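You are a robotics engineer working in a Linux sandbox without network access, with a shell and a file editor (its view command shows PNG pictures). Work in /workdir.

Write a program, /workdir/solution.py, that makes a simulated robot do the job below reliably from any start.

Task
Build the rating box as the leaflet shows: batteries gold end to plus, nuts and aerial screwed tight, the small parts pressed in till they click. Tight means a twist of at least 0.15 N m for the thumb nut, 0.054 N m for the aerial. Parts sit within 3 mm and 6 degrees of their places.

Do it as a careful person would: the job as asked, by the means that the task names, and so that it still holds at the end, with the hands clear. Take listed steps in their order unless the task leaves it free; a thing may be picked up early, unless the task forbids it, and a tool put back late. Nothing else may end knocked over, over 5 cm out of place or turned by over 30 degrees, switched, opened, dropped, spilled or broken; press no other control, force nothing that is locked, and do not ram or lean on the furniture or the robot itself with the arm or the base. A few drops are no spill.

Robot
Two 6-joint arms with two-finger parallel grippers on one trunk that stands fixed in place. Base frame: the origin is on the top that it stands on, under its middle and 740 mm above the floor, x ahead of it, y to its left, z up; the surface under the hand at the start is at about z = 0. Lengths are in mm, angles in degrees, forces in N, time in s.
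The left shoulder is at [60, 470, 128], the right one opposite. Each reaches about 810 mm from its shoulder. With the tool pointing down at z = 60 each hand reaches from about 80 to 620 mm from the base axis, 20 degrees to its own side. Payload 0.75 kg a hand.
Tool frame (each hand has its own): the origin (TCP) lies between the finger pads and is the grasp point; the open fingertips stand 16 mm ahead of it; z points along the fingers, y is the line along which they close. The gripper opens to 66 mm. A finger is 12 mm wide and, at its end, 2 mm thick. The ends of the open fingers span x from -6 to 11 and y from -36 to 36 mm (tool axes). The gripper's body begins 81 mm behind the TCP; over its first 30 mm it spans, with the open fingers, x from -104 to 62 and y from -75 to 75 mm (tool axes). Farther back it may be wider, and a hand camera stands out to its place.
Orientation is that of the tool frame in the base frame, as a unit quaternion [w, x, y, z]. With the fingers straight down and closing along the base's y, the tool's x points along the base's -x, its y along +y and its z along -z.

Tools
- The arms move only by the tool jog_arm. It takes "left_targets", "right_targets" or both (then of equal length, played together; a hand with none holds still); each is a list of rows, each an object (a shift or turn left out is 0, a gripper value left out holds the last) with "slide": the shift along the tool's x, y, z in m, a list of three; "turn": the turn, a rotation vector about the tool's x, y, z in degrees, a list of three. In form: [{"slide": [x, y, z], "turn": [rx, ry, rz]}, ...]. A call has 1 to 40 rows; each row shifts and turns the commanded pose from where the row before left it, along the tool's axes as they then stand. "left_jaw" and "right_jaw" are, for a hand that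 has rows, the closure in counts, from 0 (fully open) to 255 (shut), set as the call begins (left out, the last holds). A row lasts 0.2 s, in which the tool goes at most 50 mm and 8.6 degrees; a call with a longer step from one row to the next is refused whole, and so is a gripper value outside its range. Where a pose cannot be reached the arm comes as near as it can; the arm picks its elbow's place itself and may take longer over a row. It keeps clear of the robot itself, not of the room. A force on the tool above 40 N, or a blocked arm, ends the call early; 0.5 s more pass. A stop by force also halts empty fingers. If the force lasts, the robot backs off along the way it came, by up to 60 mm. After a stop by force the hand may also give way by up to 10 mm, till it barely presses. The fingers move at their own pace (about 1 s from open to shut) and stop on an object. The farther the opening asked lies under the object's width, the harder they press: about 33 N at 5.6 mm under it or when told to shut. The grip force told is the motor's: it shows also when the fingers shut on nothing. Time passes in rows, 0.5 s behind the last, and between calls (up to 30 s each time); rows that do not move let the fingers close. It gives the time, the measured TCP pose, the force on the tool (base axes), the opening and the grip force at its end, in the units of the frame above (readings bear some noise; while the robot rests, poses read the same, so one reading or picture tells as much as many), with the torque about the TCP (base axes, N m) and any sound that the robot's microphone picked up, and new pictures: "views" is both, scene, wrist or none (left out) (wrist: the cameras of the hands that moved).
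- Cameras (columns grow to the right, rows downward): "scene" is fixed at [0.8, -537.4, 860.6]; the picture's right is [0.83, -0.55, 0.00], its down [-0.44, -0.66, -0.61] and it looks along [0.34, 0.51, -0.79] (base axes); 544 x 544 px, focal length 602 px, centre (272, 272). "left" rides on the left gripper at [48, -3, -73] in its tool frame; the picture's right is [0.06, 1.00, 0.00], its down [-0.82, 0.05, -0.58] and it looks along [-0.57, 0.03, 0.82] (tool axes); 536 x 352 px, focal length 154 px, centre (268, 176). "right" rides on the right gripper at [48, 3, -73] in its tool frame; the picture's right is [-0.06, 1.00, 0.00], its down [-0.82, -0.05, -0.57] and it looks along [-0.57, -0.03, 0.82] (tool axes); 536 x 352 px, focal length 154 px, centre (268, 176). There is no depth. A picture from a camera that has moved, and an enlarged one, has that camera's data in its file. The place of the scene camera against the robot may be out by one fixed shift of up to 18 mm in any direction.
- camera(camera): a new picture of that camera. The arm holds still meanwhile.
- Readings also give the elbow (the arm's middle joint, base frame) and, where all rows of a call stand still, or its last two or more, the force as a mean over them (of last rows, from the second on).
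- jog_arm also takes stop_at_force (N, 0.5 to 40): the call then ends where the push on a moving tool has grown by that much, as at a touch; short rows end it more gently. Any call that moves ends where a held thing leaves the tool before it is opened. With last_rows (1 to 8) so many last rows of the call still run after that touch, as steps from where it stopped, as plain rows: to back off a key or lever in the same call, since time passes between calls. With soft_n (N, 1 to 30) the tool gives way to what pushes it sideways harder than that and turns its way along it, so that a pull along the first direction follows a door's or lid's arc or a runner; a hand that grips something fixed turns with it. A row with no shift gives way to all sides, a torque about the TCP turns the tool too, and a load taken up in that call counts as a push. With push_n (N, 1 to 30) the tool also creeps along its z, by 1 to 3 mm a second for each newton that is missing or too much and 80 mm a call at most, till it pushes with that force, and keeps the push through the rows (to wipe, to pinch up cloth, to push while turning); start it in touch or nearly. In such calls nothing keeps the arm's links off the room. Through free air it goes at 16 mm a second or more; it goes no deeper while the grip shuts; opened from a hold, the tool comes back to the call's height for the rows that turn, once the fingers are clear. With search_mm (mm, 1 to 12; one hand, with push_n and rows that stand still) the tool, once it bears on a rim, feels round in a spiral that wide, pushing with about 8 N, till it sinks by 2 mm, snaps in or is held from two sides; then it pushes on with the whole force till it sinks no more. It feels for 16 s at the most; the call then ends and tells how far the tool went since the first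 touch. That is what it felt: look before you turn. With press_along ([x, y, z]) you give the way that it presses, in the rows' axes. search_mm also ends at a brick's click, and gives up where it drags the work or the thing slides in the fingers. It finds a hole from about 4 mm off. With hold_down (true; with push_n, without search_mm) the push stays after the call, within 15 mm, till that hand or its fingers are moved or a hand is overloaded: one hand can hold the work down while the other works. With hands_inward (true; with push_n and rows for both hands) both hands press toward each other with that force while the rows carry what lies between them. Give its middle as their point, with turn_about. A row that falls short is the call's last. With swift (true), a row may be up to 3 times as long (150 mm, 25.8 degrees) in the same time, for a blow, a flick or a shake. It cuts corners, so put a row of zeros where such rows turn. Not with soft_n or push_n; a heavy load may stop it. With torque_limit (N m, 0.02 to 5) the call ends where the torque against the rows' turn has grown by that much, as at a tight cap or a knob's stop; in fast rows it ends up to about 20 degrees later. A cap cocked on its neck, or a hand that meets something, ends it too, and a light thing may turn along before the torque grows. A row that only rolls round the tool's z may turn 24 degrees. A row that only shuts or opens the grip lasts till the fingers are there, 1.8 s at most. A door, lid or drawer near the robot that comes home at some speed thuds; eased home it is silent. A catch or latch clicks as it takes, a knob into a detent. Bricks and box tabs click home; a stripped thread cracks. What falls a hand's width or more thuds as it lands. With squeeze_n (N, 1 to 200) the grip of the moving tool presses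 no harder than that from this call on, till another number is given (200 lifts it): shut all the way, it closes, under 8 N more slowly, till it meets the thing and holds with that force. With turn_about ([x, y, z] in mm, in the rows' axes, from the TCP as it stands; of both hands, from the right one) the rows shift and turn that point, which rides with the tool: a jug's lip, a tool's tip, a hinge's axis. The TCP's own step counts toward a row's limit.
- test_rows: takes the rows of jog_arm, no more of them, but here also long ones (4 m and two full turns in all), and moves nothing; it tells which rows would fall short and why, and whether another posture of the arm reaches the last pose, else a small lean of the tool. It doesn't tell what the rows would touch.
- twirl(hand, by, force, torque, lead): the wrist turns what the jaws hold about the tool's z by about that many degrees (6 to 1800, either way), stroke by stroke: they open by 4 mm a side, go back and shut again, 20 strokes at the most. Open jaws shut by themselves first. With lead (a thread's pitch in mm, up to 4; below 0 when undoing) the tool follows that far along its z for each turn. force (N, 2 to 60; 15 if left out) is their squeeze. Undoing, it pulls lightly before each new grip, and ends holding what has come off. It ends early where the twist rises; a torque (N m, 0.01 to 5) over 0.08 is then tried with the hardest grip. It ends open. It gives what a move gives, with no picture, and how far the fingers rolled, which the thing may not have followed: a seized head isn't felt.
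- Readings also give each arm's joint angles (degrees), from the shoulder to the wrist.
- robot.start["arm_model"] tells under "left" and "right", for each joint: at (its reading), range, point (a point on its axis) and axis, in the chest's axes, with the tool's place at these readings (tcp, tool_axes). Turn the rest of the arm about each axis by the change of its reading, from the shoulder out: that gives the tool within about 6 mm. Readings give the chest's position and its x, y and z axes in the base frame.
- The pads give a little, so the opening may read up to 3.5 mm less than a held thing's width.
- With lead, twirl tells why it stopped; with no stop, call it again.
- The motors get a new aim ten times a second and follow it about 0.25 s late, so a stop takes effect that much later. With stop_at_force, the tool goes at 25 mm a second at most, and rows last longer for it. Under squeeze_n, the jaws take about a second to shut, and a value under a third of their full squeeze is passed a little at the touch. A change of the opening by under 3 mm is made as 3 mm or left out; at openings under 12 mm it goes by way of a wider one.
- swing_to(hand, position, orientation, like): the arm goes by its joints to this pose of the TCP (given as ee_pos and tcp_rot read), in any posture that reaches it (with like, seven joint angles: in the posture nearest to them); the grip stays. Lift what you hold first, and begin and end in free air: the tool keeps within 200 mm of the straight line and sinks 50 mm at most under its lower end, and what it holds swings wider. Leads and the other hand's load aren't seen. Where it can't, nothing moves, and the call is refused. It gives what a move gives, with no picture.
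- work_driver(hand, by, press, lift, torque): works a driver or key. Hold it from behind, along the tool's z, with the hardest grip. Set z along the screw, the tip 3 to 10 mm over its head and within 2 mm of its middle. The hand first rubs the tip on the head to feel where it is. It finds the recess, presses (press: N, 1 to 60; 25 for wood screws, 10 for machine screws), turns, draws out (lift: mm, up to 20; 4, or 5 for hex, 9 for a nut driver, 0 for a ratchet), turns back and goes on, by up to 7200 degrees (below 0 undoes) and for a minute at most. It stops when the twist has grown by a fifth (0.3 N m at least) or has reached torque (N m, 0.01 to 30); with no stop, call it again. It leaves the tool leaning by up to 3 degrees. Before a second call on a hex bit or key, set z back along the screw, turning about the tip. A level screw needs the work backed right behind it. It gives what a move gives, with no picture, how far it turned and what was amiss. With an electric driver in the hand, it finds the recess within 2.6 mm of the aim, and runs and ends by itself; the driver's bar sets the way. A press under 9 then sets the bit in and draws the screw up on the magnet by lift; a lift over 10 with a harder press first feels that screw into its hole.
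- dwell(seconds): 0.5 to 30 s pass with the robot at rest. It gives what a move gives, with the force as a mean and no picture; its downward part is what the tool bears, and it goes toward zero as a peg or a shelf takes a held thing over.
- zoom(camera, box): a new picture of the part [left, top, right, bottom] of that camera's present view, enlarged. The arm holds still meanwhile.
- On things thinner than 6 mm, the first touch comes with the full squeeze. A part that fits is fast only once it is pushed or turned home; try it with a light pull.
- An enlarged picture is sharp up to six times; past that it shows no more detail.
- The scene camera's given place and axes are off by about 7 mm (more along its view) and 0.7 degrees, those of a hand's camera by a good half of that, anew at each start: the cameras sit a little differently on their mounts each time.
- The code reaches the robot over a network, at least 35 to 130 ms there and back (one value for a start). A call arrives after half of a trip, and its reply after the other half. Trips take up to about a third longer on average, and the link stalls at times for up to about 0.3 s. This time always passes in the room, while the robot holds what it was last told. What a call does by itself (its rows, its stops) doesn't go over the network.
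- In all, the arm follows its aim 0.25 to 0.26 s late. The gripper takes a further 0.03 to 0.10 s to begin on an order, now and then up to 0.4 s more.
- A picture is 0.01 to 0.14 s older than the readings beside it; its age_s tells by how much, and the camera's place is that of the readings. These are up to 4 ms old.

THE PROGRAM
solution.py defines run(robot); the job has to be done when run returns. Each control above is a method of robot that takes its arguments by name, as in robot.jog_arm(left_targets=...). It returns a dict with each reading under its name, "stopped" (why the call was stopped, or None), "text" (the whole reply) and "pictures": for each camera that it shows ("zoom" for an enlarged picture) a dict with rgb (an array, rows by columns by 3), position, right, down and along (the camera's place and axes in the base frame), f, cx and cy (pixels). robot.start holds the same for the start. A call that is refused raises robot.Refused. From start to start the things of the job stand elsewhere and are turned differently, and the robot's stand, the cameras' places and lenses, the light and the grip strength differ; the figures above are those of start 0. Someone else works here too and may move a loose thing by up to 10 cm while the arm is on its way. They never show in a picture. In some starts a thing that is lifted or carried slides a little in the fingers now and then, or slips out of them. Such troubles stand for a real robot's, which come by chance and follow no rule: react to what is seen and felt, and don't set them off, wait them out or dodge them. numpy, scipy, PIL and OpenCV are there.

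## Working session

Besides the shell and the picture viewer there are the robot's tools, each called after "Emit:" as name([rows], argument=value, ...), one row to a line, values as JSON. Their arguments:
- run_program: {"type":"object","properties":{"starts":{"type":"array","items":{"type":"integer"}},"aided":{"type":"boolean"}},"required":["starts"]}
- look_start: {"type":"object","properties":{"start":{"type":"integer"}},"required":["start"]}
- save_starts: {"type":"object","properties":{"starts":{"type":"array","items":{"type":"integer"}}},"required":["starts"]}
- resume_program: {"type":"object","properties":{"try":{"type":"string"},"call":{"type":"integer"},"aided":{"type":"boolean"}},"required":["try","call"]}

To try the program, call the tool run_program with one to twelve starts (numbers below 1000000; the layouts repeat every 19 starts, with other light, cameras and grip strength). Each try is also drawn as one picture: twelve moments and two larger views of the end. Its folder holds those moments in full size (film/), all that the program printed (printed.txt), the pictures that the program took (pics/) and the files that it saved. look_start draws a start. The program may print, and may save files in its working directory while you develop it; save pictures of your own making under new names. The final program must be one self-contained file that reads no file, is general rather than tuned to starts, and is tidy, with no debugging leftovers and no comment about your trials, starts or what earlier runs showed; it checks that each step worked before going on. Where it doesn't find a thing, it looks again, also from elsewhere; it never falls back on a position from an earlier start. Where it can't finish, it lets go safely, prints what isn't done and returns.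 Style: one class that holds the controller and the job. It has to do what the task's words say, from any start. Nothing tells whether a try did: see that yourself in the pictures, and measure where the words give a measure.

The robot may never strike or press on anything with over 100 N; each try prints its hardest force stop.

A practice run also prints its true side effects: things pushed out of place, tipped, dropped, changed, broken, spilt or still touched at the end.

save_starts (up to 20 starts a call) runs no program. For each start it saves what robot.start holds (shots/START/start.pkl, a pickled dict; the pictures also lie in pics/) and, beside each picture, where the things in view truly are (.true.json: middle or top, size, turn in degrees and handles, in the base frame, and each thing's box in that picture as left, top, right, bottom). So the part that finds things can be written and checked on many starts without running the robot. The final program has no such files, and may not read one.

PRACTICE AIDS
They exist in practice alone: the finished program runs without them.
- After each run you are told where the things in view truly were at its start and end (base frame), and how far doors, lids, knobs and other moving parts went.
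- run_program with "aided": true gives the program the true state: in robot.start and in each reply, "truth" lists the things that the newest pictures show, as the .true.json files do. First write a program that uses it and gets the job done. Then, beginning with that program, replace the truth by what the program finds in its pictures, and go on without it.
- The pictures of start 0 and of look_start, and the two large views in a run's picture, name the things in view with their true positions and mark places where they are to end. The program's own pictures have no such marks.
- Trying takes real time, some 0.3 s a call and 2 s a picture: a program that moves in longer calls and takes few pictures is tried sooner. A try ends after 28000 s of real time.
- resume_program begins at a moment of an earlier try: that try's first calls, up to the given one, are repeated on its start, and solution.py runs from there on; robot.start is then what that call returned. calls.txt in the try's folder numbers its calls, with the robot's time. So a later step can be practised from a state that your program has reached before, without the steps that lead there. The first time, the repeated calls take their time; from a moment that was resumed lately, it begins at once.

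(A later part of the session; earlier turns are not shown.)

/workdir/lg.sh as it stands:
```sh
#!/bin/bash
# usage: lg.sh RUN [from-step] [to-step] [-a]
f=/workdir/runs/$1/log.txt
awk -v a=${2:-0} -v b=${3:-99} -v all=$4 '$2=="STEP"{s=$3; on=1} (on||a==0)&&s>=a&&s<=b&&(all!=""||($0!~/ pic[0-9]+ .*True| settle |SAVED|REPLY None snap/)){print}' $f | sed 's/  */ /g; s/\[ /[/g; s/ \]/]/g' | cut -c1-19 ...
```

```bash
cd /workdir; cat src/e_motion.py src/f_survey.py
```

```text
    # ------------------------------------------------------------ moving

    def take_in(self, reply):
        """Keeps a reply's readings and what was heard, and notices when a held thing is gone."""
        for hand, arm in self.arms.items():
            arm.q, arm.opening = read_joints(hand, reply), reply[hand + "_opening"]
            arm.force, arm.torque = np.array(reply[hand + "_wrist_force"]), np.array(reply[hand + "_wrist_torque"])
        heard = str(reply.get("heard"))
        self.clicked = (self.clicked or "snap" in heard) and "pop" not in heard
        for hand, arm in self.arms.items():
            thing = arm.load
            if thing is not None and (arm.opening < 3 or f"({hand} hand): the held thing left" in str(reply["stopped"])):
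                self.lose(thing, fell=True)
                raise RuntimeError(f"the {thing.kind} slipped out of the fingers")
        return reply

    def joints_for(self, hand, tool, near=None):
        """The readings at which the tool truly has this pose."""
        q = joints_at(hand, shifted(tool, *-self.arms[hand].errors[18:]), near)
        if q is None:
            raise RuntimeError("a pose is out of reach")
        return q - self.bend(hand, q)

    def anchor(self, hand, trust=1.0):
        """Reckons from the readings what the arm is being told, when it touches nothing."""
        self.arms[hand].aim = self.arms[hand].aim + trust * (self.bearing(hand) - self.arms[hand].aim)

    def aims_along(self, hand, path):
        """What to tell the joints so that, despite weight and friction, they pass these readings."""
        arm = self.arms[hand]
        aims = []
        for before, q in zip([arm.q] + path, path):
            arm.lead = np.clip(arm.lead + (q - before) / 0.25, -1, 1)
            aims.append(q - SAG * weight_torques(hand, q) + FRICTION * arm.lead)
        return aims

    def send(self, hand, aims, pace=45.0, rest=1, opening=None, **options):
        """Commands an arm through these aims, at so many mm a row."""
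        arm = self.arms[hand]
        rows = []
        for aim in aims:
            rows += rows_between(hand, arm.aim, aim, pace)
            arm.aim = aim
        rows += [{}] * rest
        if opening is not None:
            options[hand + "_jaw"] = jaw_counts(opening)
        for first in range(0, len(rows), 40):
            reply = self.take_in(self.robot.jog_arm(**{hand + "_targets": rows[first:first + 40]}, **options))
            if reply["stopped"]:
                break
        return reply

    def drift(self, hand, aims, trust=1.0, **options):
        """Commands an arm through these aims in free air."""
        reply = self.send(hand, aims, **options)
        self.anchor(hand, trust)
        if reply["stopped"]:
            raise RuntimeError(f"the {hand} arm was stopped: {reply['stopped']}")

    def glide(self, hand, path, **options):
        """Moves through free air along these readings."""
        self.drift(hand, self.aims_along(hand, path), **options)

    def line_to(self, hand, tool):
        """Readings along a straight way to a pose."""
        start = self.where(hand)
        change = np.concatenate([tool[:3, 3] - start[:3, 3], turn_of(tool[:3, :3] @ start[:3, :3].T)])
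        count = 1 + int(norm(change[:3]) / 25 + norm(change[3:]) / 8)
        return [self.joints_for(hand, displaced(start, change * (step + 1) / count), self.arms[hand].q) for step in range(count)]

    def rise(self, hand, by, **options):
        goal = shifted(self.where(hand), z=by)
        for _ in range(3):
            self.glide(hand, self.line_to(hand, goal), **options)
            if (goal - self.where(hand))[2, 3] < 4 + by / 8:
                return

    def set_jaws(self, hand, opening, **options):
        return self.send(hand, [], opening=opening, **options)

    def settle(self, hand, tool, within=0.9, reach=10.0, **options):
        """Comes down onto a pose from above, again and again till it is there. A turn counts as it does at this reach."""
        arm = self.arms[hand]
        for attempt in range(14):
            goal, above = (self.joints_for(hand, shifted(tool, z=lift), arm.q) for lift in (0, 10))
            arm.lead = np.clip((goal - above) / 0.25, -1, 1)
            top, end = (q - SAG * weight_torques(hand, q) for q in (above, goal))
            shake = [top - FRICTION * (arm.lead - swing * (1 - np.abs(arm.lead))) for swing in (2.2, 2.2, -1.6, -1.6, 1.05, 1.05)]
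            self.drift(hand, shake + [end + FRICTION * arm.lead], trust=0.7 if attempt else 1.0, pace=8, **options)
            now = self.where(hand)
            miss = np.append((now - tool)[:3, 3] * (1, 1, 0.3), math.radians(turn_of(now @ inverse(tool))[2]) * reach)
            if norm(miss) < within * (1 + attempt / 12):
                return
            if arm.force[2] > 20:
                raise RuntimeError(f"the {hand} hand has come down on something")
        if norm(miss) > 8:
            raise RuntimeError(f"the {hand} hand does not get to its place")

    def bearing(self, hand, force=(0, 0, 0), torque=(0, 0, 0)):
        """What the joints have to be told for the tool to bear this load where it stands."""
        arm = self.arms[hand]
        effects = joint_effects(hand, arm.q)
        loads = np.degrees(effects[:3]).T @ force / 1000 + effects[3:].T @ torque
        return arm.q - SAG * weight_torques(hand, arm.q) + FRICTION * arm.lead - GIVE * loads

    def press(self, hand, force, rows=8, **options):
        """Pushes down with this force. Before a firm push the joints are told how far they will give, so that it bears straight."""
        arm = self.arms[hand]
        aims = [self.bearing(hand, (0, 0, force))] if force >= 10 else []
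        down = -tool_at(hand, (aims + [arm.aim])[0])[2, :3]
        reply = self.send(hand, aims, pace=3, rest=rows, push_n=force, press_along=down.tolist(), **options)
        if reply["stopped"] or "search_mm" in options:
            arm.aim = self.bearing(hand, arm.force, arm.torque)
        else:
            told, felt = (tool_at(hand, q) for q in (arm.aim, self.bearing(hand, (0, 0, max(arm.force[2], 0)))))
            arm.aim = joints_at(hand, shifted(told, z=(felt - told)[2, 3]), arm.aim)
        return reply

    def relax(self, hand, keep=0.0):
        """Aims the arm at where it stands, so that it presses down with only this force and stays there when friction stops holding it."""
        arm = self.arms[hand]
        arm.lead = np.zeros(6)
        for _ in range(3):
            self.send(hand, [self.bearing(hand, (0, 0, keep))], pace=10, rest=2)
            if norm(arm.force - (0, 0, keep)) < 4 + keep / 2:
                return
            arm.aim = self.bearing(hand, arm.force, arm.torque)

    def roll(self, hand, by, step, opening, **options):
        """Sets the fingers, and then rolls the wrist by so many degrees a row. Gives whether it was stopped."""
        arm = self.arms[hand]
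        count = math.ceil(abs(by) / step)
        rows = [{}] * 2 + [{"turn": [0, 0, by / count]} for _ in range(count)]
        reply = self.take_in(self.robot.jog_arm(**{hand + "_targets": rows, hand + "_jaw": jaw_counts(opening)}, **options))
        arm.aim = arm.q if reply["stopped"] else arm.aim - (0, 0, 0, 0, 0, SIDE[hand] * by)
        return bool(reply["stopped"])

    def room(self, but=()):
        """Height maps of all that stands on the table, widened by each of GAPS."""
        standing = [thing for thing in self.known() if not self.holder(self.root(thing)) and all(thing is not each for each in but)]
        heights = height_map(self.fixtures + [(thing.shape, self.where(thing)) for thing in standing])
        return [widened(heights, gap) for gap in GAPS]

    def body(self, opening, load=None, grip=None):
        """Points on a hand and what it holds, in the tool's frame, and the headroom that each needs."""
        points = gripper_points(opening)
        margins = 0.1 * (FINGERTIP - points[:, 2])
        if load is not None:
            points = np.vstack([points, carry(grip, bulk_of(load.shape))])
        return points, np.concatenate([margins, np.zeros(len(points) - len(margins))])

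    def travel(self, hand, tool, **options):
        """Goes to a pose in free air, over whatever stands in between."""
        arm = self.arms[hand]
        goal = self.joints_for(hand, tool)
        room = self.room()
        points, margins = self.body(arm.opening, arm.load, arm.load and arm.load.pose)

        def gap(one, two, headroom):
            steps = np.linspace(one, two, 3 + int(np.abs(two - one).max() / 1.5))
            clouds = np.array([carry(shifted(tool_at(hand, q + self.bend(hand, q)), *arm.errors[18:]), points) for q in steps])
            return clearance(room, clouds, margins + headroom).min()

        ways = []
        for back, fold in ((0, 0), (4, 0), (8, 0), (14, 3), (20, 8), (28, 20), (36, 36)):
            ends = [np.clip(q + (0, -back, fold, 0, back - fold, 0), JOINT_LOW, JOINT_HIGH) for q in (arm.q, goal)]
            merit = min(gap(*ends, 22), 14 + 5 * min(gap(arm.q, ends[0], 0), gap(ends[1], goal, 0), 2))
            ways.append((merit - 0.05 * back, ends + [goal] if back else [goal]))
            if merit == GAPS[-1]:
                break
        self.glide(hand, max(ways, key=lambda way: way[0])[1], **options)

    def park(self, hand):
        side = SIDE[hand]
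        goal = pointing_down(230, side * 430, 250)
        if norm((self.where(hand) - goal)[:3, 3]) > 40:
            self.travel(hand, goal)

    # ------------------------------------------------------------ looking round

    def shoot(self, hand, box=None):
        reply = self.robot.zoom(camera=hand, box=box) if box else self.robot.camera(camera=hand)
        return self.develop(hand, next(iter(reply["pictures"].values())))

    def look_at(self, hand, points, margin=8.0, zoom=3.0):
        """An enlarged picture that holds these points with so many mm round them."""
        arm = self.arms[hand]
        whole = SimpleNamespace(camera=self.where(arm.camera), focus=arm.focus, centre=arm.size / 2)
        pixels = np.clip(project(whole, np.vstack([points + shift for shift in corners((-margin,) * 3, (margin,) * 3)])), 0, arm.size)
        size = arm.size * np.clip((np.ptp(pixels, axis=0) / arm.size).max(), 1 / zoom, 1)
        corner = np.clip((pixels.min(0) + pixels.max(0) - size) / 2, 0, arm.size - size)
        return self.shoot(hand, np.rint([*corner, *(corner + size)]).astype(int).tolist())

    def calibrate(self, hand):
        """Measures where the hand's camera sits, over a plain part of the table."""
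        arm = self.arms[hand]
        for x, y, yaw in ((200, 400, 0), (300, 420, -60), (280, 280, 50)):
            self.travel(hand, pointing_down(x, SIDE[hand] * y, 260, SIDE[hand] * yaw))
            pictures = []
            for opening in (10, FULL_OPENING):
                self.set_jaws(hand, opening, rest=3)
                pictures.append((self.shoot(hand, FINGER_BOX), arm.opening))
            arm.camera.pose = arm.given_mount
            if self.measure_mount(pictures[::-1]):
                arm.red_gain = red_gain(pictures[1][0].rgb[:150, 130:-130])
                return
        raise RuntimeError(f"the {hand} camera does not show the fingers clearly")

    def overview(self, hand, x, y, yaw, pitch):
        """Takes a picture from high up and measures the large things in it."""
        self.travel(hand, pointing_down(x, SIDE[hand] * y, 270, SIDE[hand] * yaw, pitch))
        picture = self.shoot(hand, OVERVIEW_BOX)
        if self.box_adrift:
            before = self.snapshot()
            self.loosen(self.chassis, (45, 45, 0, 0, 0, 10))
            if self.track(picture, self.hood if self.hood.fitted else self.chassis, 0.7):
                self.box_adrift = False
            else:
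                self.restore(before)
            return picture
        for thing in (self.chassis, self.hood):
            if thing.pose is None:
                self.make_out(picture, thing)
            elif not self.holder(thing):
                self.track(picture, thing)
        return picture

    def make_out(self, picture, thing):
        """Looks for a large thing anywhere in a picture, and keeps the first guess that its edges bear out."""
        for score, guess in self.spot(picture, thing, laid_out(thing.kind), self.open_table(picture))[:3]:
            before = self.snapshot()
            self.put(thing, None, guess, on_table(thing.kind, 30, 5))
            if score > 0.7 and score + (self.track(picture, thing) or 0) > 1.6:
                return
            thing.pose = None
            self.restore(before)

    def recalled(self, pictures):
        """Goes through earlier pictures, with the estimate put back to the posture in which each was taken."""
        for picture in pictures:
            arm = self.arms[picture.hand]
            now, arm.q = arm.q, picture.q
            self.rattle(picture.hand, 0)
            picture.camera = self.where(arm.camera)
            yield picture
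            arm.q = now
            self.rattle(picture.hand, 0)

    def sightings(self, pictures, wanted, astray, tries):
        """Where the pictures, taken together, show the wanted things: (score, kind, pose), the best first."""
        seen = []
        for picture in self.recalled(pictures):
            picture.levels = self.levels(picture)[:None if astray else 1]
            for kind, thing in {thing.kind: thing for thing in wanted}.items():
                for level, (height, allowed) in enumerate(picture.levels):
                    rests = any_rest(kind) if astray else laid_out(kind)
                    rests = [shifted(resting(kind, rest), z=height) for rest in rests] if level else rests
                    seen += [SimpleNamespace(kind=kind, score=score, pose=placed, centre=middle_of(thing.shape, placed), level=level, picture=picture)
                             for score, placed in self.spot(picture, thing, rests, allowed, tries)]
        ranked = []
        for one in seen:
            alike = [other for other in seen if other.kind == one.kind and norm(other.centre - one.centre) < 24
                     and norm(other.pose[2] - one.pose[2]) < 0.1]
            scores = []
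            for picture in pictures:
                allowed = picture.levels[one.level][1]
                rows, columns, inside = pixel_at(allowed, project(picture, one.centre + corners((-12, -12, 0), (12, 12, 0))))
                near = [other.score for other in alike if other.picture is picture]
                if near or (inside & allowed[rows, columns]).all():
                    scores.append(max(near, default=0.55))
            doubts = sum(norm(one.centre - decoy) < 20 for thing in wanted for decoy in thing.decoys)
            ranked.append((0.5 * one.score + 0.5 * np.mean(scores) - 0.05 * doubts, one.kind, one.pose))
        return sorted(ranked, key=lambda each: -each[0])

    def taken(self, thing, placed, astray):
        """Whether another thing is in this place already."""
        centre = middle_of(thing.shape, placed)[None]
        return any(distance_to(other.shape, carry(inverse(self.where(other)), centre))[0] < (16 if not astray else 3 if other.kind in LARGE else 6)
                   for other in self.known() if other is not thing)

    def sort_out(self, pictures, wanted, astray=False):
        """Gives each wanted thing the free place at which the pictures show it best."""
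        for score, kind, placed in self.sightings(pictures, wanted, astray, 1):
            thing = next((each for each in wanted if each.kind == kind and each.pose is None), None)
            if thing is not None and score > (0.55 if kind == "hood" else 0.7) and not self.taken(thing, placed, astray):
                self.put(thing, None, placed, on_table(kind, 8, 5))
        for picture in self.recalled(pictures):
            for thing in wanted:
                if thing.pose is not None and not astray:
                    self.track(picture, thing, 0.7)

    def map_table(self, pictures):
        """Notes where the table is not plain, and finds the leaflet by the part of it that it covers."""
        points = grid_points()
        plain, bare, paper = np.zeros((3, *GRID_SIZE), bool)
        for picture in self.recalled(pictures):
            allowed = self.open_table(picture)
            rough = cv2.morphologyEx(np.log(picture.rgb.mean(2) + 10), cv2.MORPH_GRADIENT, np.ones((5, 5))) > 0.14
            rows, columns, inside = pixel_at(allowed, project(picture, points))
            wood, pale = (inside & (allowed & (picture.colours[COLOURS.index(name)] > 0.3))[rows, columns] for name in ("wood", "pale"))
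            plain |= widened((~wood | rough[rows, columns]).astype(np.uint8), 6) == 0
            bare |= wood & ~pale
            paper |= pale
        self.clutter = ~plain
        foot = leaflet_foot(np.where(bare, -1.0, paper))
        if foot is not None:
            self.fixtures.append((SHAPES["leaflet"], foot @ pose(ry=-LEAFLET_LEAN)))

    def survey(self):
        """Finds all the things on the table."""
        pictures = []
        mapped = False
        for views in VIEWS:
            for hand in SIDE:
                pictures += [self.overview(hand, *view) for view in views]
                self.park(hand)
            if self.chassis.pose is None or self.hood.pose is None:
                continue
            if not mapped:
                self.map_table(pictures)
                mapped = True
            self.sort_out(pictures, [thing for thing in self.things if thing.pose is None])
            if len(self.known()) == len(self.things):
                break
        if not mapped:
            raise RuntimeError("the chassis or the hood is nowhere to be seen")
        for thing in self.known():
            if thing.kind not in ON_HOLDERS:
                self.clutter &= widened(height_map([(thing.shape, thing.pose)]), 24 if thing is self.hood else 16) == 0

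    def lose(self, thing, fell=False):
        """Forgets where a thing is, but for the pose at which to begin looking for it."""
        thing.last_pose, thing.fell = self.where(thing), fell
        for arm in self.arms.values():
            if arm.load is thing:
                arm.load = None
        thing.parent = thing.pose = None

    def close_views(self, thing):
        """Pictures of a thing's place from near by and from two sides."""
        centre, size = middle_of(thing.shape, thing.pose), np.ptp(bounds(thing.shape), axis=0).max()
        room, body = self.room(), self.body(FULL_OPENING)
        views = [(hand, pitch, pointing_down(*centre, yaw, pitch) @ pose(x=-12, z=-55 - size / 5))
                 for hand in SIDE for yaw in range(0, 360, 30) for pitch in PITCHES]
        pictures = []
        for wanted in (0, -32):
            cost, hand, tool = cheapest((self.strain(hand, tool, room, body) + abs(pitch - wanted) / 4, hand, tool) for hand, pitch, tool in views)
            if math.isfinite(cost):
                self.park(OTHER[hand])
                self.travel(hand, tool, opening=FULL_OPENING)
                pictures.append(self.look_at(hand, np.array([centre, centre * (1, 1, 0)]), 15 + size / 2))
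        return pictures

    def weigh(self, pictures, thing):
        """Measures a thing in these pictures. Gives how well they show it then."""
        if not any([self.track(picture, thing, 0.5) for picture in self.recalled(pictures)]) or self.taken(thing, thing.pose, True):
            return 0.0
        merits = []
        for picture in self.recalled(pictures):
            placed, effects = self.against_camera(picture, thing)
            fit = self.match(picture, thing, placed, effects @ self.covariance @ effects.T, 3, 0.3)
            merits.append(0.7 if fit is None else (fit.score + fit.share) / 2)
        return np.mean(merits)

    def examine(self, thing, falls=()):
        """Finds out how a thing lies: flat on the table, or else anyhow near one of these poses or on the box. Gives whether it is there."""
        centre = middle_of(thing.shape, thing.pose)
        pictures = self.close_views(thing)
        thing.pose = None
        heights, flat, askew = self.room()[0], [], {}
        for rank, (score, _, placed) in enumerate(self.sightings(pictures, [thing], True, 8)):
            middle = middle_of(thing.shape, placed)
            near = norm((middle - centre)[:2]) < 45 and not self.taken(thing, placed, True)
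            if near and heights[cells_of(middle)] == 0 and score > 0.7:
                flat.append(placed)
            elif thing is self.hood:  # it may bridge other things, where no level guess fits it well
                askew.setdefault(min(rank, 5), placed)
            elif near and heights[cells_of(middle)] > 0 and score > 0.6:
                askew.setdefault(round(3 * placed[2, 2]), placed)
        before, options = self.snapshot(), [(-0.76 if thing is self.hood else -0.66, None)]
        for placed, deviations, handicap in ([(each, LYING_FLAT, 0) for each in flat[:1]]
                                             + [(each, LYING_ANYHOW, 0.05) for each in [*askew.values(), *falls]]):
            self.put(thing, None, placed, deviations)
            options.append((handicap - self.weigh(pictures, thing), self.snapshot()))
            self.restore(before)
        best = cheapest(options)[1]
        if best is None:
            thing.pose = None
            thing.decoys += [centre] * (not falls)
            return False
        self.restore(best)
        return True

    def look_below(self, thing):
        """Looks for a thing right under where it fell from. Gives whether it is there."""
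        middle = middle_of(thing.shape, thing.last_pose)
        lowest = resting(thing.kind, thing.last_pose)[2, 3]
        highest = min(thing.last_pose[2, 3], lowest + self.room()[3][cells_of(middle)] + 14)
        falls = [shifted(thing.last_pose, z=height - thing.last_pose[2, 3]) for height in np.arange(max(highest, lowest), lowest - 6, -12)]
        self.put(thing, None, falls[0], LYING_ANYHOW)
        return self.examine(thing, falls)

    def find(self, thing):
        """Looks for a thing all over the table and the box, first where it last was."""
        def distance(choice):
            hand, (x, y, yaw, pitch) = choice
            middle = carry(pointing_down(x, SIDE[hand] * y, 0, SIDE[hand] * yaw), (5 * pitch - 30, 0, 0))
            return norm(middle[:2] - thing.last_pose[:2, 3]) + abs(yaw)

        fell, thing.fell = thing.fell, False
        if fell and self.look_below(thing):
            return
        pictures = []
        for hand, view in sorted(((hand, view) for hand in SIDE for views in VIEWS for view in views), key=distance):
            self.park(OTHER[hand])
            pictures.append(self.overview(hand, *view))
            if thing.pose is not None and not self.box_adrift:
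                return
            if thing is not self.chassis and len(pictures) % 3 == 0:
                self.sort_out(pictures[-6:], [thing], True)
                if thing.pose is not None and self.examine(thing):
                    return
        thing.decoys, thing.fell = [], thing.kind in ("hood", "board")
        raise RuntimeError(f"the {thing.kind} is nowhere to be seen")
```

```bash
cd /workdir; python dev/sb.py 064_start87 -v 2>&1 | cut -c1-260; ./lg.sh 064_start87 0 30 | cut -c1-220 | head -50; ls runs/064_start87/pics | head -50
```

```text
064_start87 out [1.01, 1.0] missing ['chassis', 'hood', 'board', 'battery', 'battery', 'radio', 'buzzer', 'nut', 'nut', 'red', 'orange', 'yellow', 'green', 'blue', 'knob', 'lens', 'aerial']
000_left.json
000_left.png
000_right.json
000_right.png
000_scene.json
000_scene.png
004_zoom.json
004_zoom.png
006_zoom.json
006_zoom.png
010_zoom.json
010_zoom.png
012_zoom.json
012_zoom.png
014_zoom.json
014_zoom.png
017_zoom.json
017_zoom.png
019_zoom.json
019_zoom.png
022_zoom.json
022_zoom.png
024_zoom.json
024_zoom.png
026_zoom.json
026_zoom.png
030_zoom.json
030_zoom.png
032_zoom.json
032_zoom.png
035_zoom.json
035_zoom.png
037_zoom.json
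037_zoom.png
039_zoom.json
039_zoom.png
042_zoom.json
042_zoom.png
046_zoom.json
046_zoom.png
048_zoom.json
048_zoom.png
062_zoom.json
062_zoom.png
066_zoom.json
066_zoom.png
070_zoom.json
070_zoom.png
077_zoom.json
077_zoom.pngawk: fatal: cannot open file `/workdir/runs/064_start87/log.txt' for reading: No such file or directory
```

```bash
cd /workdir; cat src/g_plan.py src/h_handle.py src/i_job.py
```

```text
    # ------------------------------------------------------------ choosing how to carry a thing

    def strain(self, hand, tool, room, body):
        """How awkward a tool pose and the way down to it are; infinite if they cannot be had."""
        if tool[2, 2] > -0.5:
            return math.inf
        postures = [joints_at(hand, shifted(tool, *-self.arms[hand].errors[18:] + (0, 0, lift))) for lift in (0, STANDOFF + 10)]
        if any(q is None for q in postures):
            return math.inf
        slack = np.minimum(postures - JOINT_LOW * (1, 1, 1, 1, 0, 1), JOINT_HIGH - postures).min(0) - (5, 3, 4, 10, 18, 12)
        cloud = carry(tool, body[0])
        gap = clearance(room, cloud, body[1])
        if slack.min() < 0 or gap < 0:
            return math.inf
        lean = math.degrees(math.acos(min(-tool[2, 2], 1)))
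        tight = np.square(ramp(slack, np.array([20, 10, 30, 40, 25, 40]), 0)) @ (1, 1, 5, 1, 1, 1)
        grazing = self.clutter[cells_of(cloud[(cloud[:, 2] < 30) & (body[0][:, 2] < -40)])].any()
        return (lean / 25) ** 2 + tight + 12 / (2 + gap) + 15 * grazing + 0.001 * abs(postures[0][5]) + 0.004 * abs(postures[0][3])

    def takes(self, thing, placed, room):
        """The best way to take a thing that lies in this pose, for each hand and grip."""
        bodies, best = {}, {}
        for name, drawback, spun, tool in grips_of(thing.kind, placed):
            grip = inverse(spun) @ tool
            if name not in bodies:
                bodies[name] = self.body(width_of(thing.kind, grip) + JAW_SLACK)
            palm = bodies[name][0][bodies[name][0][:, 2] < -50]
            for hand in SIDE:
                failures = sum(hand == tried and np.vdot(tool[:3, :3], turned) > 2.9 for tried, turned in thing.attempts)
                cost = drawback + failures ** 2 + self.strain(hand, tool, room, bodies[name])
                if cost < best.get((hand, name), (math.inf,))[0] and distance_to(thing.shape, carry(grip, palm)).min() > 8:
                    best[hand, name] = (cost, hand, spun, grip)
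        return sorted(best.values(), key=lambda take: take[0])

    def placing(self, thing, hand, grip, target, room):
        """How awkward it is to bring a thing that is held so to a target, and the best pose for it there."""
        body = self.body(width_of(thing.kind, grip) + JAW_SLACK / 2)
        return cheapest((self.strain(hand, goal @ grip, room, body) if abs((goal @ grip)[2, 1]) < 0.35 else math.inf, goal)
                        for goal in variants(thing.kind, target))

    def stopovers(self, thing, seat, room):
        """Poses on free table at which a thing might be put down on its way."""
        here = self.where(thing)
        spots = np.mgrid[90:531:10, -400:401:10, 0:1].reshape(3, -1).T
        hands = [min(SHOULDER.values(), key=lambda shoulder: norm(shoulder - each[:3, 3])) for each in (here, seat)]
        reach = np.array([np.linalg.norm((spots - shoulder)[:, :2], axis=1) for shoulder in hands])
        effort = (np.abs(reach - 380) ** 3).sum(0) + 1000 * np.linalg.norm(spots - here[:3, 3], axis=1)
        margin = 8 if thing.kind == "hood" else 24
        low, high = bounds(thing.shape)
        footprint = np.mgrid[tuple(slice(one - margin, two + margin, 9j if two - one < 99 else 50j) for one, two in zip(low, high))]
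        taken = self.clutter | (room[2] > 0)
        found = []
        for rest in safe_rests(thing.kind, thing.lay if self.holder(thing) else here):
            covered = 4 * np.unique(np.rint(carry(rest, footprint.reshape(3, -1).T)[:, :2] / 4), axis=0)
            free = ~taken[cells_of(spots[:, None, :2] + covered)].any(1)
            chosen = []
            for index in np.flatnonzero(free)[np.argsort(effort[free])]:
                if all(norm(spots[index] - spots[other]) > 30 + 5 * len(chosen) for other in chosen):
                    chosen.append(index)
                    if len(chosen) == (14 if stands(thing.kind, rest) else 3 if thing is self.hood else 7):
                        break
            found += [pose(*spots[index]) @ rest for index in chosen]
        return found + [thing.lay] * (thing is self.board and bool(self.holder(thing)))

    def plan(self, thing, seat):
        """The next move on the easiest way to a thing's seat. A move with no goal passes the thing to the other hand."""
        room, here = self.room(but=(thing,)), self.where(thing)
        stops = functools.cache(lambda: self.stopovers(thing, seat, room))
        ways = {}

        def from_hand(hand, grip, spare):
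            """The cost, the next goal and whether that is the seat, with so many stopovers to spare."""
            key = hand, spare, (grip.round(1) + 0.0).tobytes()
            if key not in ways:
                cost, goal = self.placing(thing, hand, grip, seat, room)
                best = math.inf if thing.kind in THREADS and grip[2, 2] > -0.995 else cost, goal, True
                if thing.kind in PASSABLE and grip[2, 2] > 0.8:
                    cost = 10 * (1 - grip[2, 2]) + from_hand(OTHER[hand], upright_grip(thing.kind), spare)[0]
                    best = cheapest([best, (STOPOVER_COST + cost, None, False)])
                for index, stop in enumerate(stops() if spare else ()):
                    cost, goal = self.placing(thing, hand, grip, stop, room)
                    if STOPOVER_COST + cost < best[0]:
                        best = cheapest([best, (STOPOVER_COST + cost + from_stop(index, spare - 1), goal, False)])
                ways[key] = best
            return ways[key]

        @functools.cache
        def from_stop(index, spare):
            return first_move(self.takes(thing, stops()[index], room), spare).cost

        def first_move(takes, spare):
            best = SimpleNamespace(cost=math.inf)
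            for cost, hand, spun, grip in takes:
                if cost < best.cost:
                    onward, goal, final = from_hand(hand, grip, spare)
                    if cost + onward < best.cost:
                        best = SimpleNamespace(cost=cost + onward, hand=hand, start=spun, grip=grip, goal=goal, final=final)
            return best

        takes = [(0.0, thing.parent, here, inverse(thing.pose))] if self.holder(thing) else self.takes(thing, here, room)
        for spare, limit in enumerate((8, 25, math.inf)):
            move = first_move(takes, spare)
            if move.cost < limit:
                return move
        raise RuntimeError(f"no hand can bring the {thing.kind} to its place")

    def meeting(self, giver, held, grips):
        """A pose in mid-air for a thing held so, and the one of these grips for the other hand, with both cameras looking down."""
        def merit(choice):
            tools = {giver: choice[0] @ held, OTHER[giver]: choice[0] @ choice[1]}
            postures = [joints_at(hand, tool) for hand, tool in tools.items()]
            if any(q is None for q in postures):
                return -math.inf
            slack = np.minimum(postures - JOINT_LOW * (1, 1, 1, 1, 0, 1), JOINT_HIGH - postures) * (1, 1, 1, 0.5, 1, 0.5)
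            return slack.min() + 5 * sum(tool[2, 0] for tool in tools.values())

        places = [pose(x, 0, 230, rx=90 * SIDE[giver]) @ pose(rz=roll) for x in (250, 270, 290) for roll in range(0, 360, 15)]
        return max(((placed, grip) for placed in places for grip in grips), key=merit)

    # ------------------------------------------------------------ taking and putting down

    def box_of(self, thing):
        return carry(self.where(thing), corners(*bounds(thing.shape)))

    def close_look(self, hand, thing, margin):
        """Measures a thing on the table from near by, unless other things hide it from there."""
        before = self.snapshot()
        for shift, turn in ((2.5, 2), (10, 10)):
            self.loosen(thing, on_table(thing.kind, shift, turn) * np.array([1, 1, 0, 0, 0, 1]))
            picture = self.look_at(hand, self.box_of(thing), margin + shift)
            if self.track(picture, thing, 0.2):
                return
        self.restore(before)
        if self.track(picture, thing, 0.2 if thing.kind in LARGE else 0.6) == 0:
            self.lose(thing)
            raise RuntimeError(f"the {thing.kind} is not where it was")

    def sink_to(self, hand, tool):
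        """Goes down to a pose's height, making up for what friction holds back."""
        self.send(hand, self.aims_along(hand, self.line_to(hand, tool)), pace=6)
        for _ in range(3):
            short = (self.where(hand) - tool)[2, 3]
            if short < 0.8 or self.arms[hand].force[2] > 5:
                break
            aim = shifted(tool_at(hand, self.arms[hand].aim), z=-short)
            self.send(hand, [joints_at(hand, aim, self.arms[hand].aim)], pace=3)

    def clasp(self, hand, thing, within=3.0):
        """Shuts the fingers on a thing that lies between them. Gives whether they met it at its width."""
        arm, held = self.arms[hand], inverse(self.where(hand)) @ self.where(thing)
        span = span_of(thing.kind, inverse(held))
        self.set_jaws(hand, 0, rest=3)
        if arm.opening < 3 or abs(arm.opening - np.ptp(span) + 1.4) > within:
            self.set_jaws(hand, max(np.ptp(span), arm.opening) + JAW_SLACK, rest=2)
            return False
        self.put(thing, hand, shifted(held, y=-span.mean()), (1.2, 0.3, 1.0, 1, 1, 1.5))
        arm.load = thing
        return True

    def pick(self, thing, move):
        """Takes a thing from where it lies."""
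        def over(lift):
            """The tool's pose so far above the grip, on the most upright way along which the fingers slide past the thing."""
            tool = self.where(thing) @ move.grip
            up = (0, 0, 1) - tool[2, 1] * tool[:3, 1]
            return shifted(tool, *lift * up / up[2])

        hand, narrow = move.hand, width_of(thing.kind, move.grip) + JAW_SLACK
        if thing.parent is not None:
            self.put(thing, None, move.start, LYING_LOOSE)
        thing.pose = thing.lay = move.start
        thing.attempts.append((hand, over(0)[:3, :3]))
        above = min(self.box_of(thing)[:, 2].max() - carry(over(0), (0, 0, FINGERTIP))[2] + 6, 28)
        cramped = math.isinf(self.strain(hand, over(above), self.room(but=(thing,)), self.body(FULL_OPENING)))
        self.park(OTHER[hand])
        self.travel(hand, over(STANDOFF), opening=narrow if cramped else FULL_OPENING)
        self.close_look(hand, thing, 22)
        self.settle(hand, over(above), 2.0)
        self.close_look(hand, thing, 8)
        self.settle(hand, over(above), 0.6, opening=narrow)
        self.sink_to(hand, over(0))
        if not self.clasp(hand, thing):
            thing.decoys.append(middle_of(thing.shape, thing.pose))
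            self.lose(thing, fell=thing.kind in LARGE and thing.pose[2, 2] < 0.995)
            raise RuntimeError(f"the fingers missed the {thing.kind}")
        cloud = carry(self.where(thing), bulk_of(thing.shape))
        self.rise(hand, np.clip((self.room()[2][cells_of(cloud)] - cloud[:, 2]).max() + 20, STANDOFF, 2 * STANDOFF), pace=15)

    def tool_for(self, thing, goal):
        """The tool's pose that brings the held thing to a goal."""
        return goal @ inverse(thing.pose)

    def check_grip(self, picture, thing):
        """Measures how a thing sits in the fingers: much as before, unless it fits far better as having turned or slid."""
        before = self.snapshot()
        options = [(0.0, before)]
        for handicap, deviations in ((0.0, (0.7, 0.1, 0.7, 0.3, 0.7, 0.3)), (0.15, (0.7, 0.1, 0.7, 0.5, 12, 0.5)), (0.4, (4, 0.3, 4, 1, 8, 1))):
            if cheapest(options)[0] < 2 * handicap - 1.1:
                break
            self.loosen(thing, deviations, (0, 0, HOLDS[thing.kind][0]))
            if thing.kind == "lens" and thing.pose[2, 2] < 0:  # the outline of its dome does not tell how it leans
                self.pin(slice(thing.slot.start + 3, thing.slot.stop))
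            options.append((handicap - (self.track(picture, thing, 0.1) or 0), self.snapshot()))
            self.restore(before)
        self.restore(cheapest(options)[1])

    def let_go(self, hand, thing, parent, placed, deviations):
        """Opens the fingers and comes to rest above the thing."""
        above = shifted(self.where(hand), z=30)
        self.relax(hand, 5 * (parent is not None and thing.kind in CLICKING))  # a light pull would undo the click
        self.arms[hand].load = None
        self.put(thing, parent, placed, deviations)
        slack = 16 if parent is self.board else 9  # a finger that rubs on its way up would lift the board
        self.set_jaws(hand, self.arms[hand].opening + slack, rest=2)
        self.anchor(hand)
        self.rise(hand, 30, pace=10)
        if norm((self.where(hand) - above)[:2, 3]) > 6:
            self.settle(hand, above, 3)

    def set_down(self, hand, thing, goal):
        """Puts the held thing on the table."""
        self.travel(hand, shifted(self.tool_for(thing, goal), z=STANDOFF))
        self.check_grip(self.look_at(hand, self.box_of(thing)), thing)
        self.settle(hand, shifted(self.tool_for(thing, goal), z=10), 2)
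        self.press(hand, 4, 10)
        self.let_go(hand, thing, None, shifted(goal, *(self.where(thing) - goal)[:2, 3]), on_table(thing.kind, 3, 3))
        self.rise(hand, bounds(thing.shape)[1][2])

    def receive(self, taker, thing, grip):
        """Closes in on a thing that the other hand holds out. Pictures tell where it is sideways, and a touch how far off."""
        def close_in(back, doubt):
            self.loosen(thing, (doubt, doubt, 0, 0, 0, 0))
            if not self.track(self.look_at(taker, self.box_of(thing), 4 + 3 * doubt, 5), thing, 0.2):
                raise RuntimeError(f"the {taker} camera does not show the {thing.kind}")
            self.settle(taker, self.where(thing) @ grip @ pose(z=-back), 0.8 + back / 20)

        close_in(35, 10)
        close_in(20, 2)
        self.set_jaws(taker, 0, rest=3)
        self.send(taker, [], rest=14, push_n=4)
        tip = carry(inverse(self.where(thing)) @ self.where(taker), (3, 0, FINGERTIP))
        thing.pose = thing.pose @ pose(z=tip[2] - bounds(thing.shape)[1][2])
        self.arms[taker].lead = np.zeros(6)
        self.anchor(taker)
        self.glide(taker, self.line_to(taker, self.where(taker) @ pose(z=-15)), pace=8)
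        self.set_jaws(taker, FULL_OPENING, rest=3)
        close_in(4, 2)
        close_in(0, 1)
        if not self.clasp(taker, thing, 1.5):
            raise RuntimeError(f"the {taker} hand missed the {thing.kind}")

    def hand_over(self, giver, thing):
        """Passes a thing that is held by its foot to the other hand, which takes it by its head."""
        taker = OTHER[giver]
        grips = [pose(rz=heading(inverse(thing.pose)) + turn) @ upright_grip(thing.kind) for turn in (90, -90)]
        placed, grip = self.meeting(giver, inverse(thing.pose), grips)
        for hand, tool in ((giver, self.tool_for(thing, placed)), (taker, placed @ grip @ pose(z=-70))):
< truncated lines 259-366 >
...he hood the chassis may shift unseen

        def measure(limit):
            miss, lean = (np.zeros(3), 0) if self.clicked else self.gauge(hand, thing, base, seat)
            return miss, -3 < miss[2] < limit and norm(miss[:2]) < farthest and lean < 9

        self.press(hand, 5, 11)
        first, entered = measure(surely_low)
        caught = entered
        if not entered and norm(first[:2]) < search + 1:
            caught = "it sank" in (self.press(hand, 8, rows=2, search_mm=search)["stopped"] or "")
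            miss, entered = measure(low if caught else surely_low)
            caught |= thing.kind in ROUND and norm(miss[:2]) < 2
        if thing.kind in CLICKING and (entered or caught):
            for force in (10, 15, 20):
                if not self.clicked:
                    self.press(hand, force)
            entered = self.clicked if thing.kind == "radio" else measure(surely_low)[1]  # the radio hides its own plug
        return entered, first

    def insert(self, hand, thing, base, seat):
        """Sets the held thing into its place, with a new look and aim after each miss. Gives whether it went in."""
        self.travel(hand, shifted(self.tool_for(thing, self.where(base) @ seat), z=STANDOFF))
        self.sight(hand, thing, base, seat)
        self.hover(hand, thing, base, seat, 2.5)
        if self.rehearsal:
            self.recall()
        aside, self.clicked = np.zeros(2), False
        for search in (5, 6, 8) if thing is self.hood else (2.5, 2.5, 3, 3, 4):
            self.sight(hand, thing, base, seat)
            self.hover(hand, thing, base, seat, 0.6, aside)
            before = self.offset(thing, base, seat)[0]
            entered, miss = self.push_in(hand, thing, base, seat, search)
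            if entered:
                return True
            aside = 0.7 * np.clip(before - miss, -1.5, 1.5)[:2]
            self.relax(hand)
            self.rise(hand, max(ENTRIES[thing.kind][0] + 6 - self.offset(thing, base, seat)[0][2], 6), pace=6)
        self.rise(hand, STANDOFF)
        return False

    def inspect(self, hand, thing, base, seat):
        """Measures a thing that was let go in its place, if need be from farther off. Gives its offset and lean."""
        for last in (False, False, True):
            if last:
                self.rise(hand, 15 + bounds(thing.shape)[1][2] / 2)
                self.glide(hand, self.line_to(hand, self.where(hand) @ pose(x=15)), pace=10)
            picture = self.look_at(hand, self.box_of(thing), 25, 2.5)
            if thing is self.hood:
                self.loosen(self.chassis, (3, 3, 0, 0, 0, 0.5))
            else:
                self.measure_base(picture, base)
            if self.track(picture, thing, 0.1):
                return self.offset(thing, base, seat)
            self.loosen(thing, (2.5, 2.5, 2.5, 7, 7, 3))
        self.lose(thing, fell=True)
        raise RuntimeError(f"the {thing.kind} did not stay in its place")

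    def thumb(self, hand, thing, force):
        """Presses on the highest part of a thing with the shut fingertips."""
        placed = self.where(thing)
        ends = [(0, 0, -14), (0, 0, 14)] if thing.kind == "battery" else [(0, 0, bounds(thing.shape)[1][2])]
        point = max(carry(placed, ends), key=lambda each: each[2]) + (0, 0, 7 * (thing.kind == "battery"))
        tool = self.where(hand)
        tool = shifted(tool, *point - carry(tool, (3.5, 0, FINGERTIP)))
        self.set_jaws(hand, 0, rest=2)
        self.settle(hand, shifted(tool, z=6), 1.0)
        for each in (8, force):
            self.press(hand, each)
        self.relax(hand)
        self.rise(hand, 20, pace=10)
        self.set_jaws(hand, 3 * JAW_SLACK, rest=2)

    def secure(self, hand, thing, base, seat):
        """Sees to it that a thing which was let go in its place sits right."""
        for force in (20, 30, None):
            miss, lean = self.inspect(hand, thing, base, seat)
            highest, steepest = (2.3, 3) if thing is self.board else (3, 8 if self.clicked else 4.5)
            sits = norm(miss[:2]) < 2.5 and miss[2] < highest and lean < steepest
            if sits and (self.clicked or thing.kind not in CLICKING or not force):
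                self.put(thing, base, seat, (0.2, 0.2, 0.2, 0.1, 0.1, 0.05))
                thing.fitted, thing.seen_from = True, (hand, inverse(self.where(base)) @ self.where(hand))
                if thing is self.hood:
                    thing.shape = SHAPES["closed box"]
                return
            if norm(miss[:2]) > 4 or thing.kind not in CLICKING or not force:
                break
            self.thumb(hand, thing, force)
            self.put(thing, base, seat, JUST_SET)
        self.put(thing, None, self.where(thing), LYING_LOOSE)
        raise RuntimeError(f"the {thing.kind} does not sit right")

    def look_over(self, thing):
        """Checks that a part which lies loose in its place has stayed there, from where it was seen to sit right."""
        base, seat = next(step[1:] for step in self.begun if step[0] is thing)
        hand, tool = thing.seen_from
        self.park(OTHER[hand])
        self.travel(hand, shifted(self.where(base) @ tool, z=30), opening=FULL_OPENING)
        self.measure_base(self.look_at(hand, self.box_of(thing), 25, 2.5), base)
        self.settle(hand, self.where(base) @ tool, 3)
        thing.fitted = False
        self.put(thing, base, seat, (1, 1, 3, 4, 4, 2))
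        self.secure(hand, thing, base, seat)

    def roll_range(self, hand):
        """How far the wrist can roll back and forth from where it is, with the hand clear of everything."""
        tool, room, points = self.where(hand), self.room(), gripper_points(30)
        ends = []
        for turns in np.outer((-1, 1), np.arange(20, 111, 10)):
            clouds = np.array([carry(tool @ pose(rz=turn), points[points[:, 2] < -60]) for turn in turns])
            free = (clearance(room, clouds, 10) >= 8) & (np.abs(self.arms[hand].q[5] - SIDE[hand] * turns) < 155)
            ends.append(turns[max(np.append(free, False).argmin() - 1, 0)])
        return ends

    def run_down(self, hand, thing, opening, by):
        """Turns a thing on its thread, stroke by stroke, till it resists. Gives how far it was turned."""
        arm, (twist, pitch, step) = self.arms[hand], THREADS[thing.kind]
        start, end = self.roll_range(hand)[::int(np.sign(by))]
        middle, turned, at = arm.q[5], 0, 0
        while abs(turned) < abs(by):
            stopped = self.roll(hand, end - at, step, 0, torque_limit=0.05 + twist / 3 if by > 0 else 1.0)
            stroke = SIDE[hand] * (middle - arm.q[5]) - at
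            turned, at = turned + stroke, at + stroke
            if stopped or arm.opening < opening - 14:
                break
            self.send(hand, [joints_at(hand, tool_at(hand, arm.aim) @ pose(z=pitch * stroke / 360), arm.aim)], opening=opening)
            self.roll(hand, start - at, 22, opening)
            at = start
        self.set_jaws(hand, opening, rest=3)
        self.roll(hand, -at, 22, opening)
        return turned

    def tighten(self, hand, thing, opening):
        """Turns a thing on in small steps while the wrist feels the twist. Gives the highest twist that it held."""
        def felt_after_step(jaws):
            self.roll(hand, 2.5, 2.5, jaws)
            return self.arms[hand].torque[2]

        self.roll(hand, -20, 22, opening)
        friction = np.mean([felt_after_step(opening) for _ in range(4)])
        felt, twist = [felt_after_step(0), felt_after_step(0)], 0
        while len(felt) < 10 and twist < THREADS[thing.kind][0] + 0.06:
            felt.append(felt_after_step(0))
            twist = max(twist, np.mean(felt[-3:]) - friction)
        self.set_jaws(hand, opening, rest=3)
        return twist

    def screw(self, hand, thing, base, seat, height):
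        """Turns a thing that stands on its thread till it is down and tight, centring the fingers anew for each bout."""
        enough, pitch, _ = THREADS[thing.kind]
        grip = pose(rz=heading(inverse(self.where(base) @ seat) @ self.where(hand)) + 180) @ upright_grip(thing.kind)
        opening = width_of(thing.kind, grip) + 8
        resisted, stuck = False, 0
        self.arms[hand].load = None
        self.put(thing, base, shifted(seat, z=height), (0.3, 0.3, 1, 0.5, 0.5, 0))
        for bout in range(12):
            twist, turned, before = 0, 0, height
            self.relax(hand)
            if resisted and height < 2:
                twist, resisted = self.tighten(hand, thing, opening), False
            else:
                by = -500 if stuck == 2 else 1300
                turned = self.run_down(hand, thing, opening, by)
                resisted = 0 <= turned < by
            self.put(thing, base, shifted(seat, z=max(height - pitch * turned / 360, 0)), (0.3, 0.3, 1, 0.5, 0.5, 0))
            self.loosen(self.root(base), (1.5, 1.5, 0, 0, 0, 0.5))
            self.anchor(hand)
            self.glide(hand, self.line_to(hand, shifted(self.where(thing) @ grip, z=16)), pace=6)
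            height = max(self.inspect(hand, thing, base, seat)[0][2], 0)
            if twist > enough + (0.045 if bout < 5 else 0.025) and height < 2:
                thing.fitted = True
                self.rise(hand, bounds(thing.shape)[1][2], pace=10)
                return
            stuck = (stuck + 1) % 3 if height > max(before - 0.7, 2) else 0
            self.settle(hand, self.where(thing) @ grip, 0.6)
        raise RuntimeError(f"the {thing.kind} does not get tight")

    def come_back(self, hand, thing, base, seat, grip):
        """Returns to a thing that was left in its place before it was made fast, and finishes with it."""
        self.put(thing, base, shifted(seat, z=2), (0.4, 0.4, 3, 0.5, 0.5, 0.1))
        self.park(OTHER[hand])
        self.travel(hand, shifted(self.where(thing) @ grip, z=70), opening=width_of(thing.kind, grip) + 9)
        for above in (50, 25):
            self.settle(hand, shifted(self.where(thing) @ grip, z=above), 1.5)
            height = max(self.inspect(hand, thing, base, seat)[0][2], 0)
        if thing.kind in THREADS:
            self.settle(hand, self.where(thing) @ grip, 0.6)
            self.screw(hand, thing, base, seat, height)
        else:
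            self.secure(hand, thing, base, seat)

    # ------------------------------------------------------------ the job

    def advance(self, thing, base, seat):
        """Makes the next move that brings a thing nearer to its seat."""
        if self.box_adrift:
            self.find(self.chassis)
        if thing.pose is None:
            self.find(thing)
        move = self.plan(thing, self.where(base) @ seat)
        hand = move.hand
        target = inverse(self.where(base)) @ move.goal if move.final else None
        if not self.holder(thing):
            miss, lean = self.offset(thing, base, seat)
            there = norm(miss[:2]) < 7 and lean < 10 if thing.kind in THREADS else thing is self.hood and norm(miss) < 3 and lean < 3
            if move.final and (there or thing.parent is base):
                self.come_back(hand, thing, base, target, move.grip)
                return
            on_chassis = (np.abs(inverse(self.where(self.chassis)) @ self.where(thing))[:2, 3] < (200, 60)).all()
            self.rehearsal = None
            if move.final and thing.kind in ("board", "hood") and not on_chassis:
                if thing is self.hood:
                    self.look_over(self.board)
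                self.rehearse(thing, move)
            self.pick(thing, move)
            if on_chassis and thing is self.hood:
                self.put_aside(thing)
                return
        if move.goal is None:
            self.hand_over(hand, thing)
        elif not move.final:
            self.set_down(hand, thing, move.goal)
            del thing.attempts[-1:]
        elif not self.insert(hand, thing, base, target):
            self.put_aside(thing)
            self.lose(thing)
            raise RuntimeError(f"the {thing.kind} would not go in")
        elif thing.kind in THREADS:
            self.screw(hand, thing, base, target, ENTRIES[thing.kind][1])
        else:
            self.let_go(hand, thing, base, target, (0.4, 0.4, 1, 0.3, 0.3, 0.1) if thing is self.hood else JUST_SET)
            self.secure(hand, thing, base, target)

    def back_off(self, hand):
        """Lifts a hand clear of whatever it may be touching."""
        self.anchor(hand)
        if self.where(hand)[2, 3] < 130:
            self.send(hand, self.aims_along(hand, self.line_to(hand, shifted(self.where(hand), z=40))), pace=15)
            self.anchor(hand)

    def install(self, kind, base, seat):
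        """Does one step of the leaflet, starting over from the present state after each setback."""
        spare = [thing for thing in self.things if thing.kind == kind and not thing.fitted]
        goal = (self.where(base) @ seat)[:3, 3]
        thing = min(spare, key=lambda each: math.inf if each.pose is None else norm(self.where(each)[:3, 3] - goal))
        self.begun.append((thing, base, seat))
        troubled = []
        for _ in range(14):
            try:
                while troubled:
                    self.back_off(troubled.pop())
                self.advance(*next(step for step in self.begun if not step[0].fitted))
            except (RuntimeError, self.robot.Refused) as setback:
                print(f"{kind}: {setback}")
                troubled = list(SIDE)
            if thing.fitted:
                return
        raise RuntimeError(f"the {kind} could not be fitted")

    def leave(self, hand):
        """Puts down what the hand holds, on free table or else right below it, and takes the hand out of the way."""
        thing = self.arms[hand].load
        try:
            self.back_off(hand)
            if thing is not None:
                self.put_aside(thing)
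        except (RuntimeError, self.robot.Refused):
            if self.arms[hand].load is not None:
                self.anchor(hand)
                for _ in range(4):
                    self.press(hand, 4, 25)
                self.let_go(hand, thing, None, self.where(thing), (3, 3, 3, 5, 5, 5))
        self.park(hand)

    def run(self):
        try:
            for hand in SIDE:
                self.calibrate(hand)
            self.survey()
            for kind, base, seat in STEPS:
                self.install(kind, getattr(self, base), seat)
        except (RuntimeError, self.robot.Refused) as failure:
            print(f"Giving up: {failure}")
        for hand in SIDE:
            try:
                self.leave(hand)
            except (RuntimeError, self.robot.Refused) as failure:
                print(f"The {hand} hand is not parked: {failure}")
        missing = [thing.kind for thing in self.things[1:] if not thing.fitted]
        print(f"Not fitted: {', '.join(missing)}." if missing else "The rating box is built.")


def run(robot):
    RatingBox(robot).run()
```

```bash
cd /workdir; head -34 runs/064_start87/calls.txt | cut -c1-200; ls runs/064_start87; cat runs/064_start87/printed.txt | head
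```

```text
1 3.2 s jog_arm
2 5.1 s jog_arm
3 5.2 s zoom
4 7.0 s jog_arm
5 7.1 s zoom
6 9.3 s jog_arm
7 11.1 s jog_arm
8 11.2 s zoom
9 13.0 s jog_arm
10 13.1 s zoom
11 15.7 s jog_arm
12 15.8 s zoom
13 18.3 s jog_arm
14 18.4 s zoom
15 22.9 s jog_arm
16 23.0 s zoom
17 24.9 s jog_arm
18 25.0 s zoom
19 26.5 s jog_arm
20 26.6 s zoom
21 28.6 s jog_arm
22 28.7 s zoom
23 31.6 s jog_arm
24 34.1 s jog_arm
25 34.2 s zoom
26 36.2 s jog_arm
27 36.4 s zoom
28 39.3 s jog_arm
29 39.4 s zoom
30 41.7 s jog_arm
31 41.8 s zoom
32 43.4 s jog_arm
33 43.5 s zoom
34 45.5 s jog_arm
calls.txt
film
film.png
pics
printed.txt
solution.py
green: the green slipped out of the fingers
The rating box is built.
```

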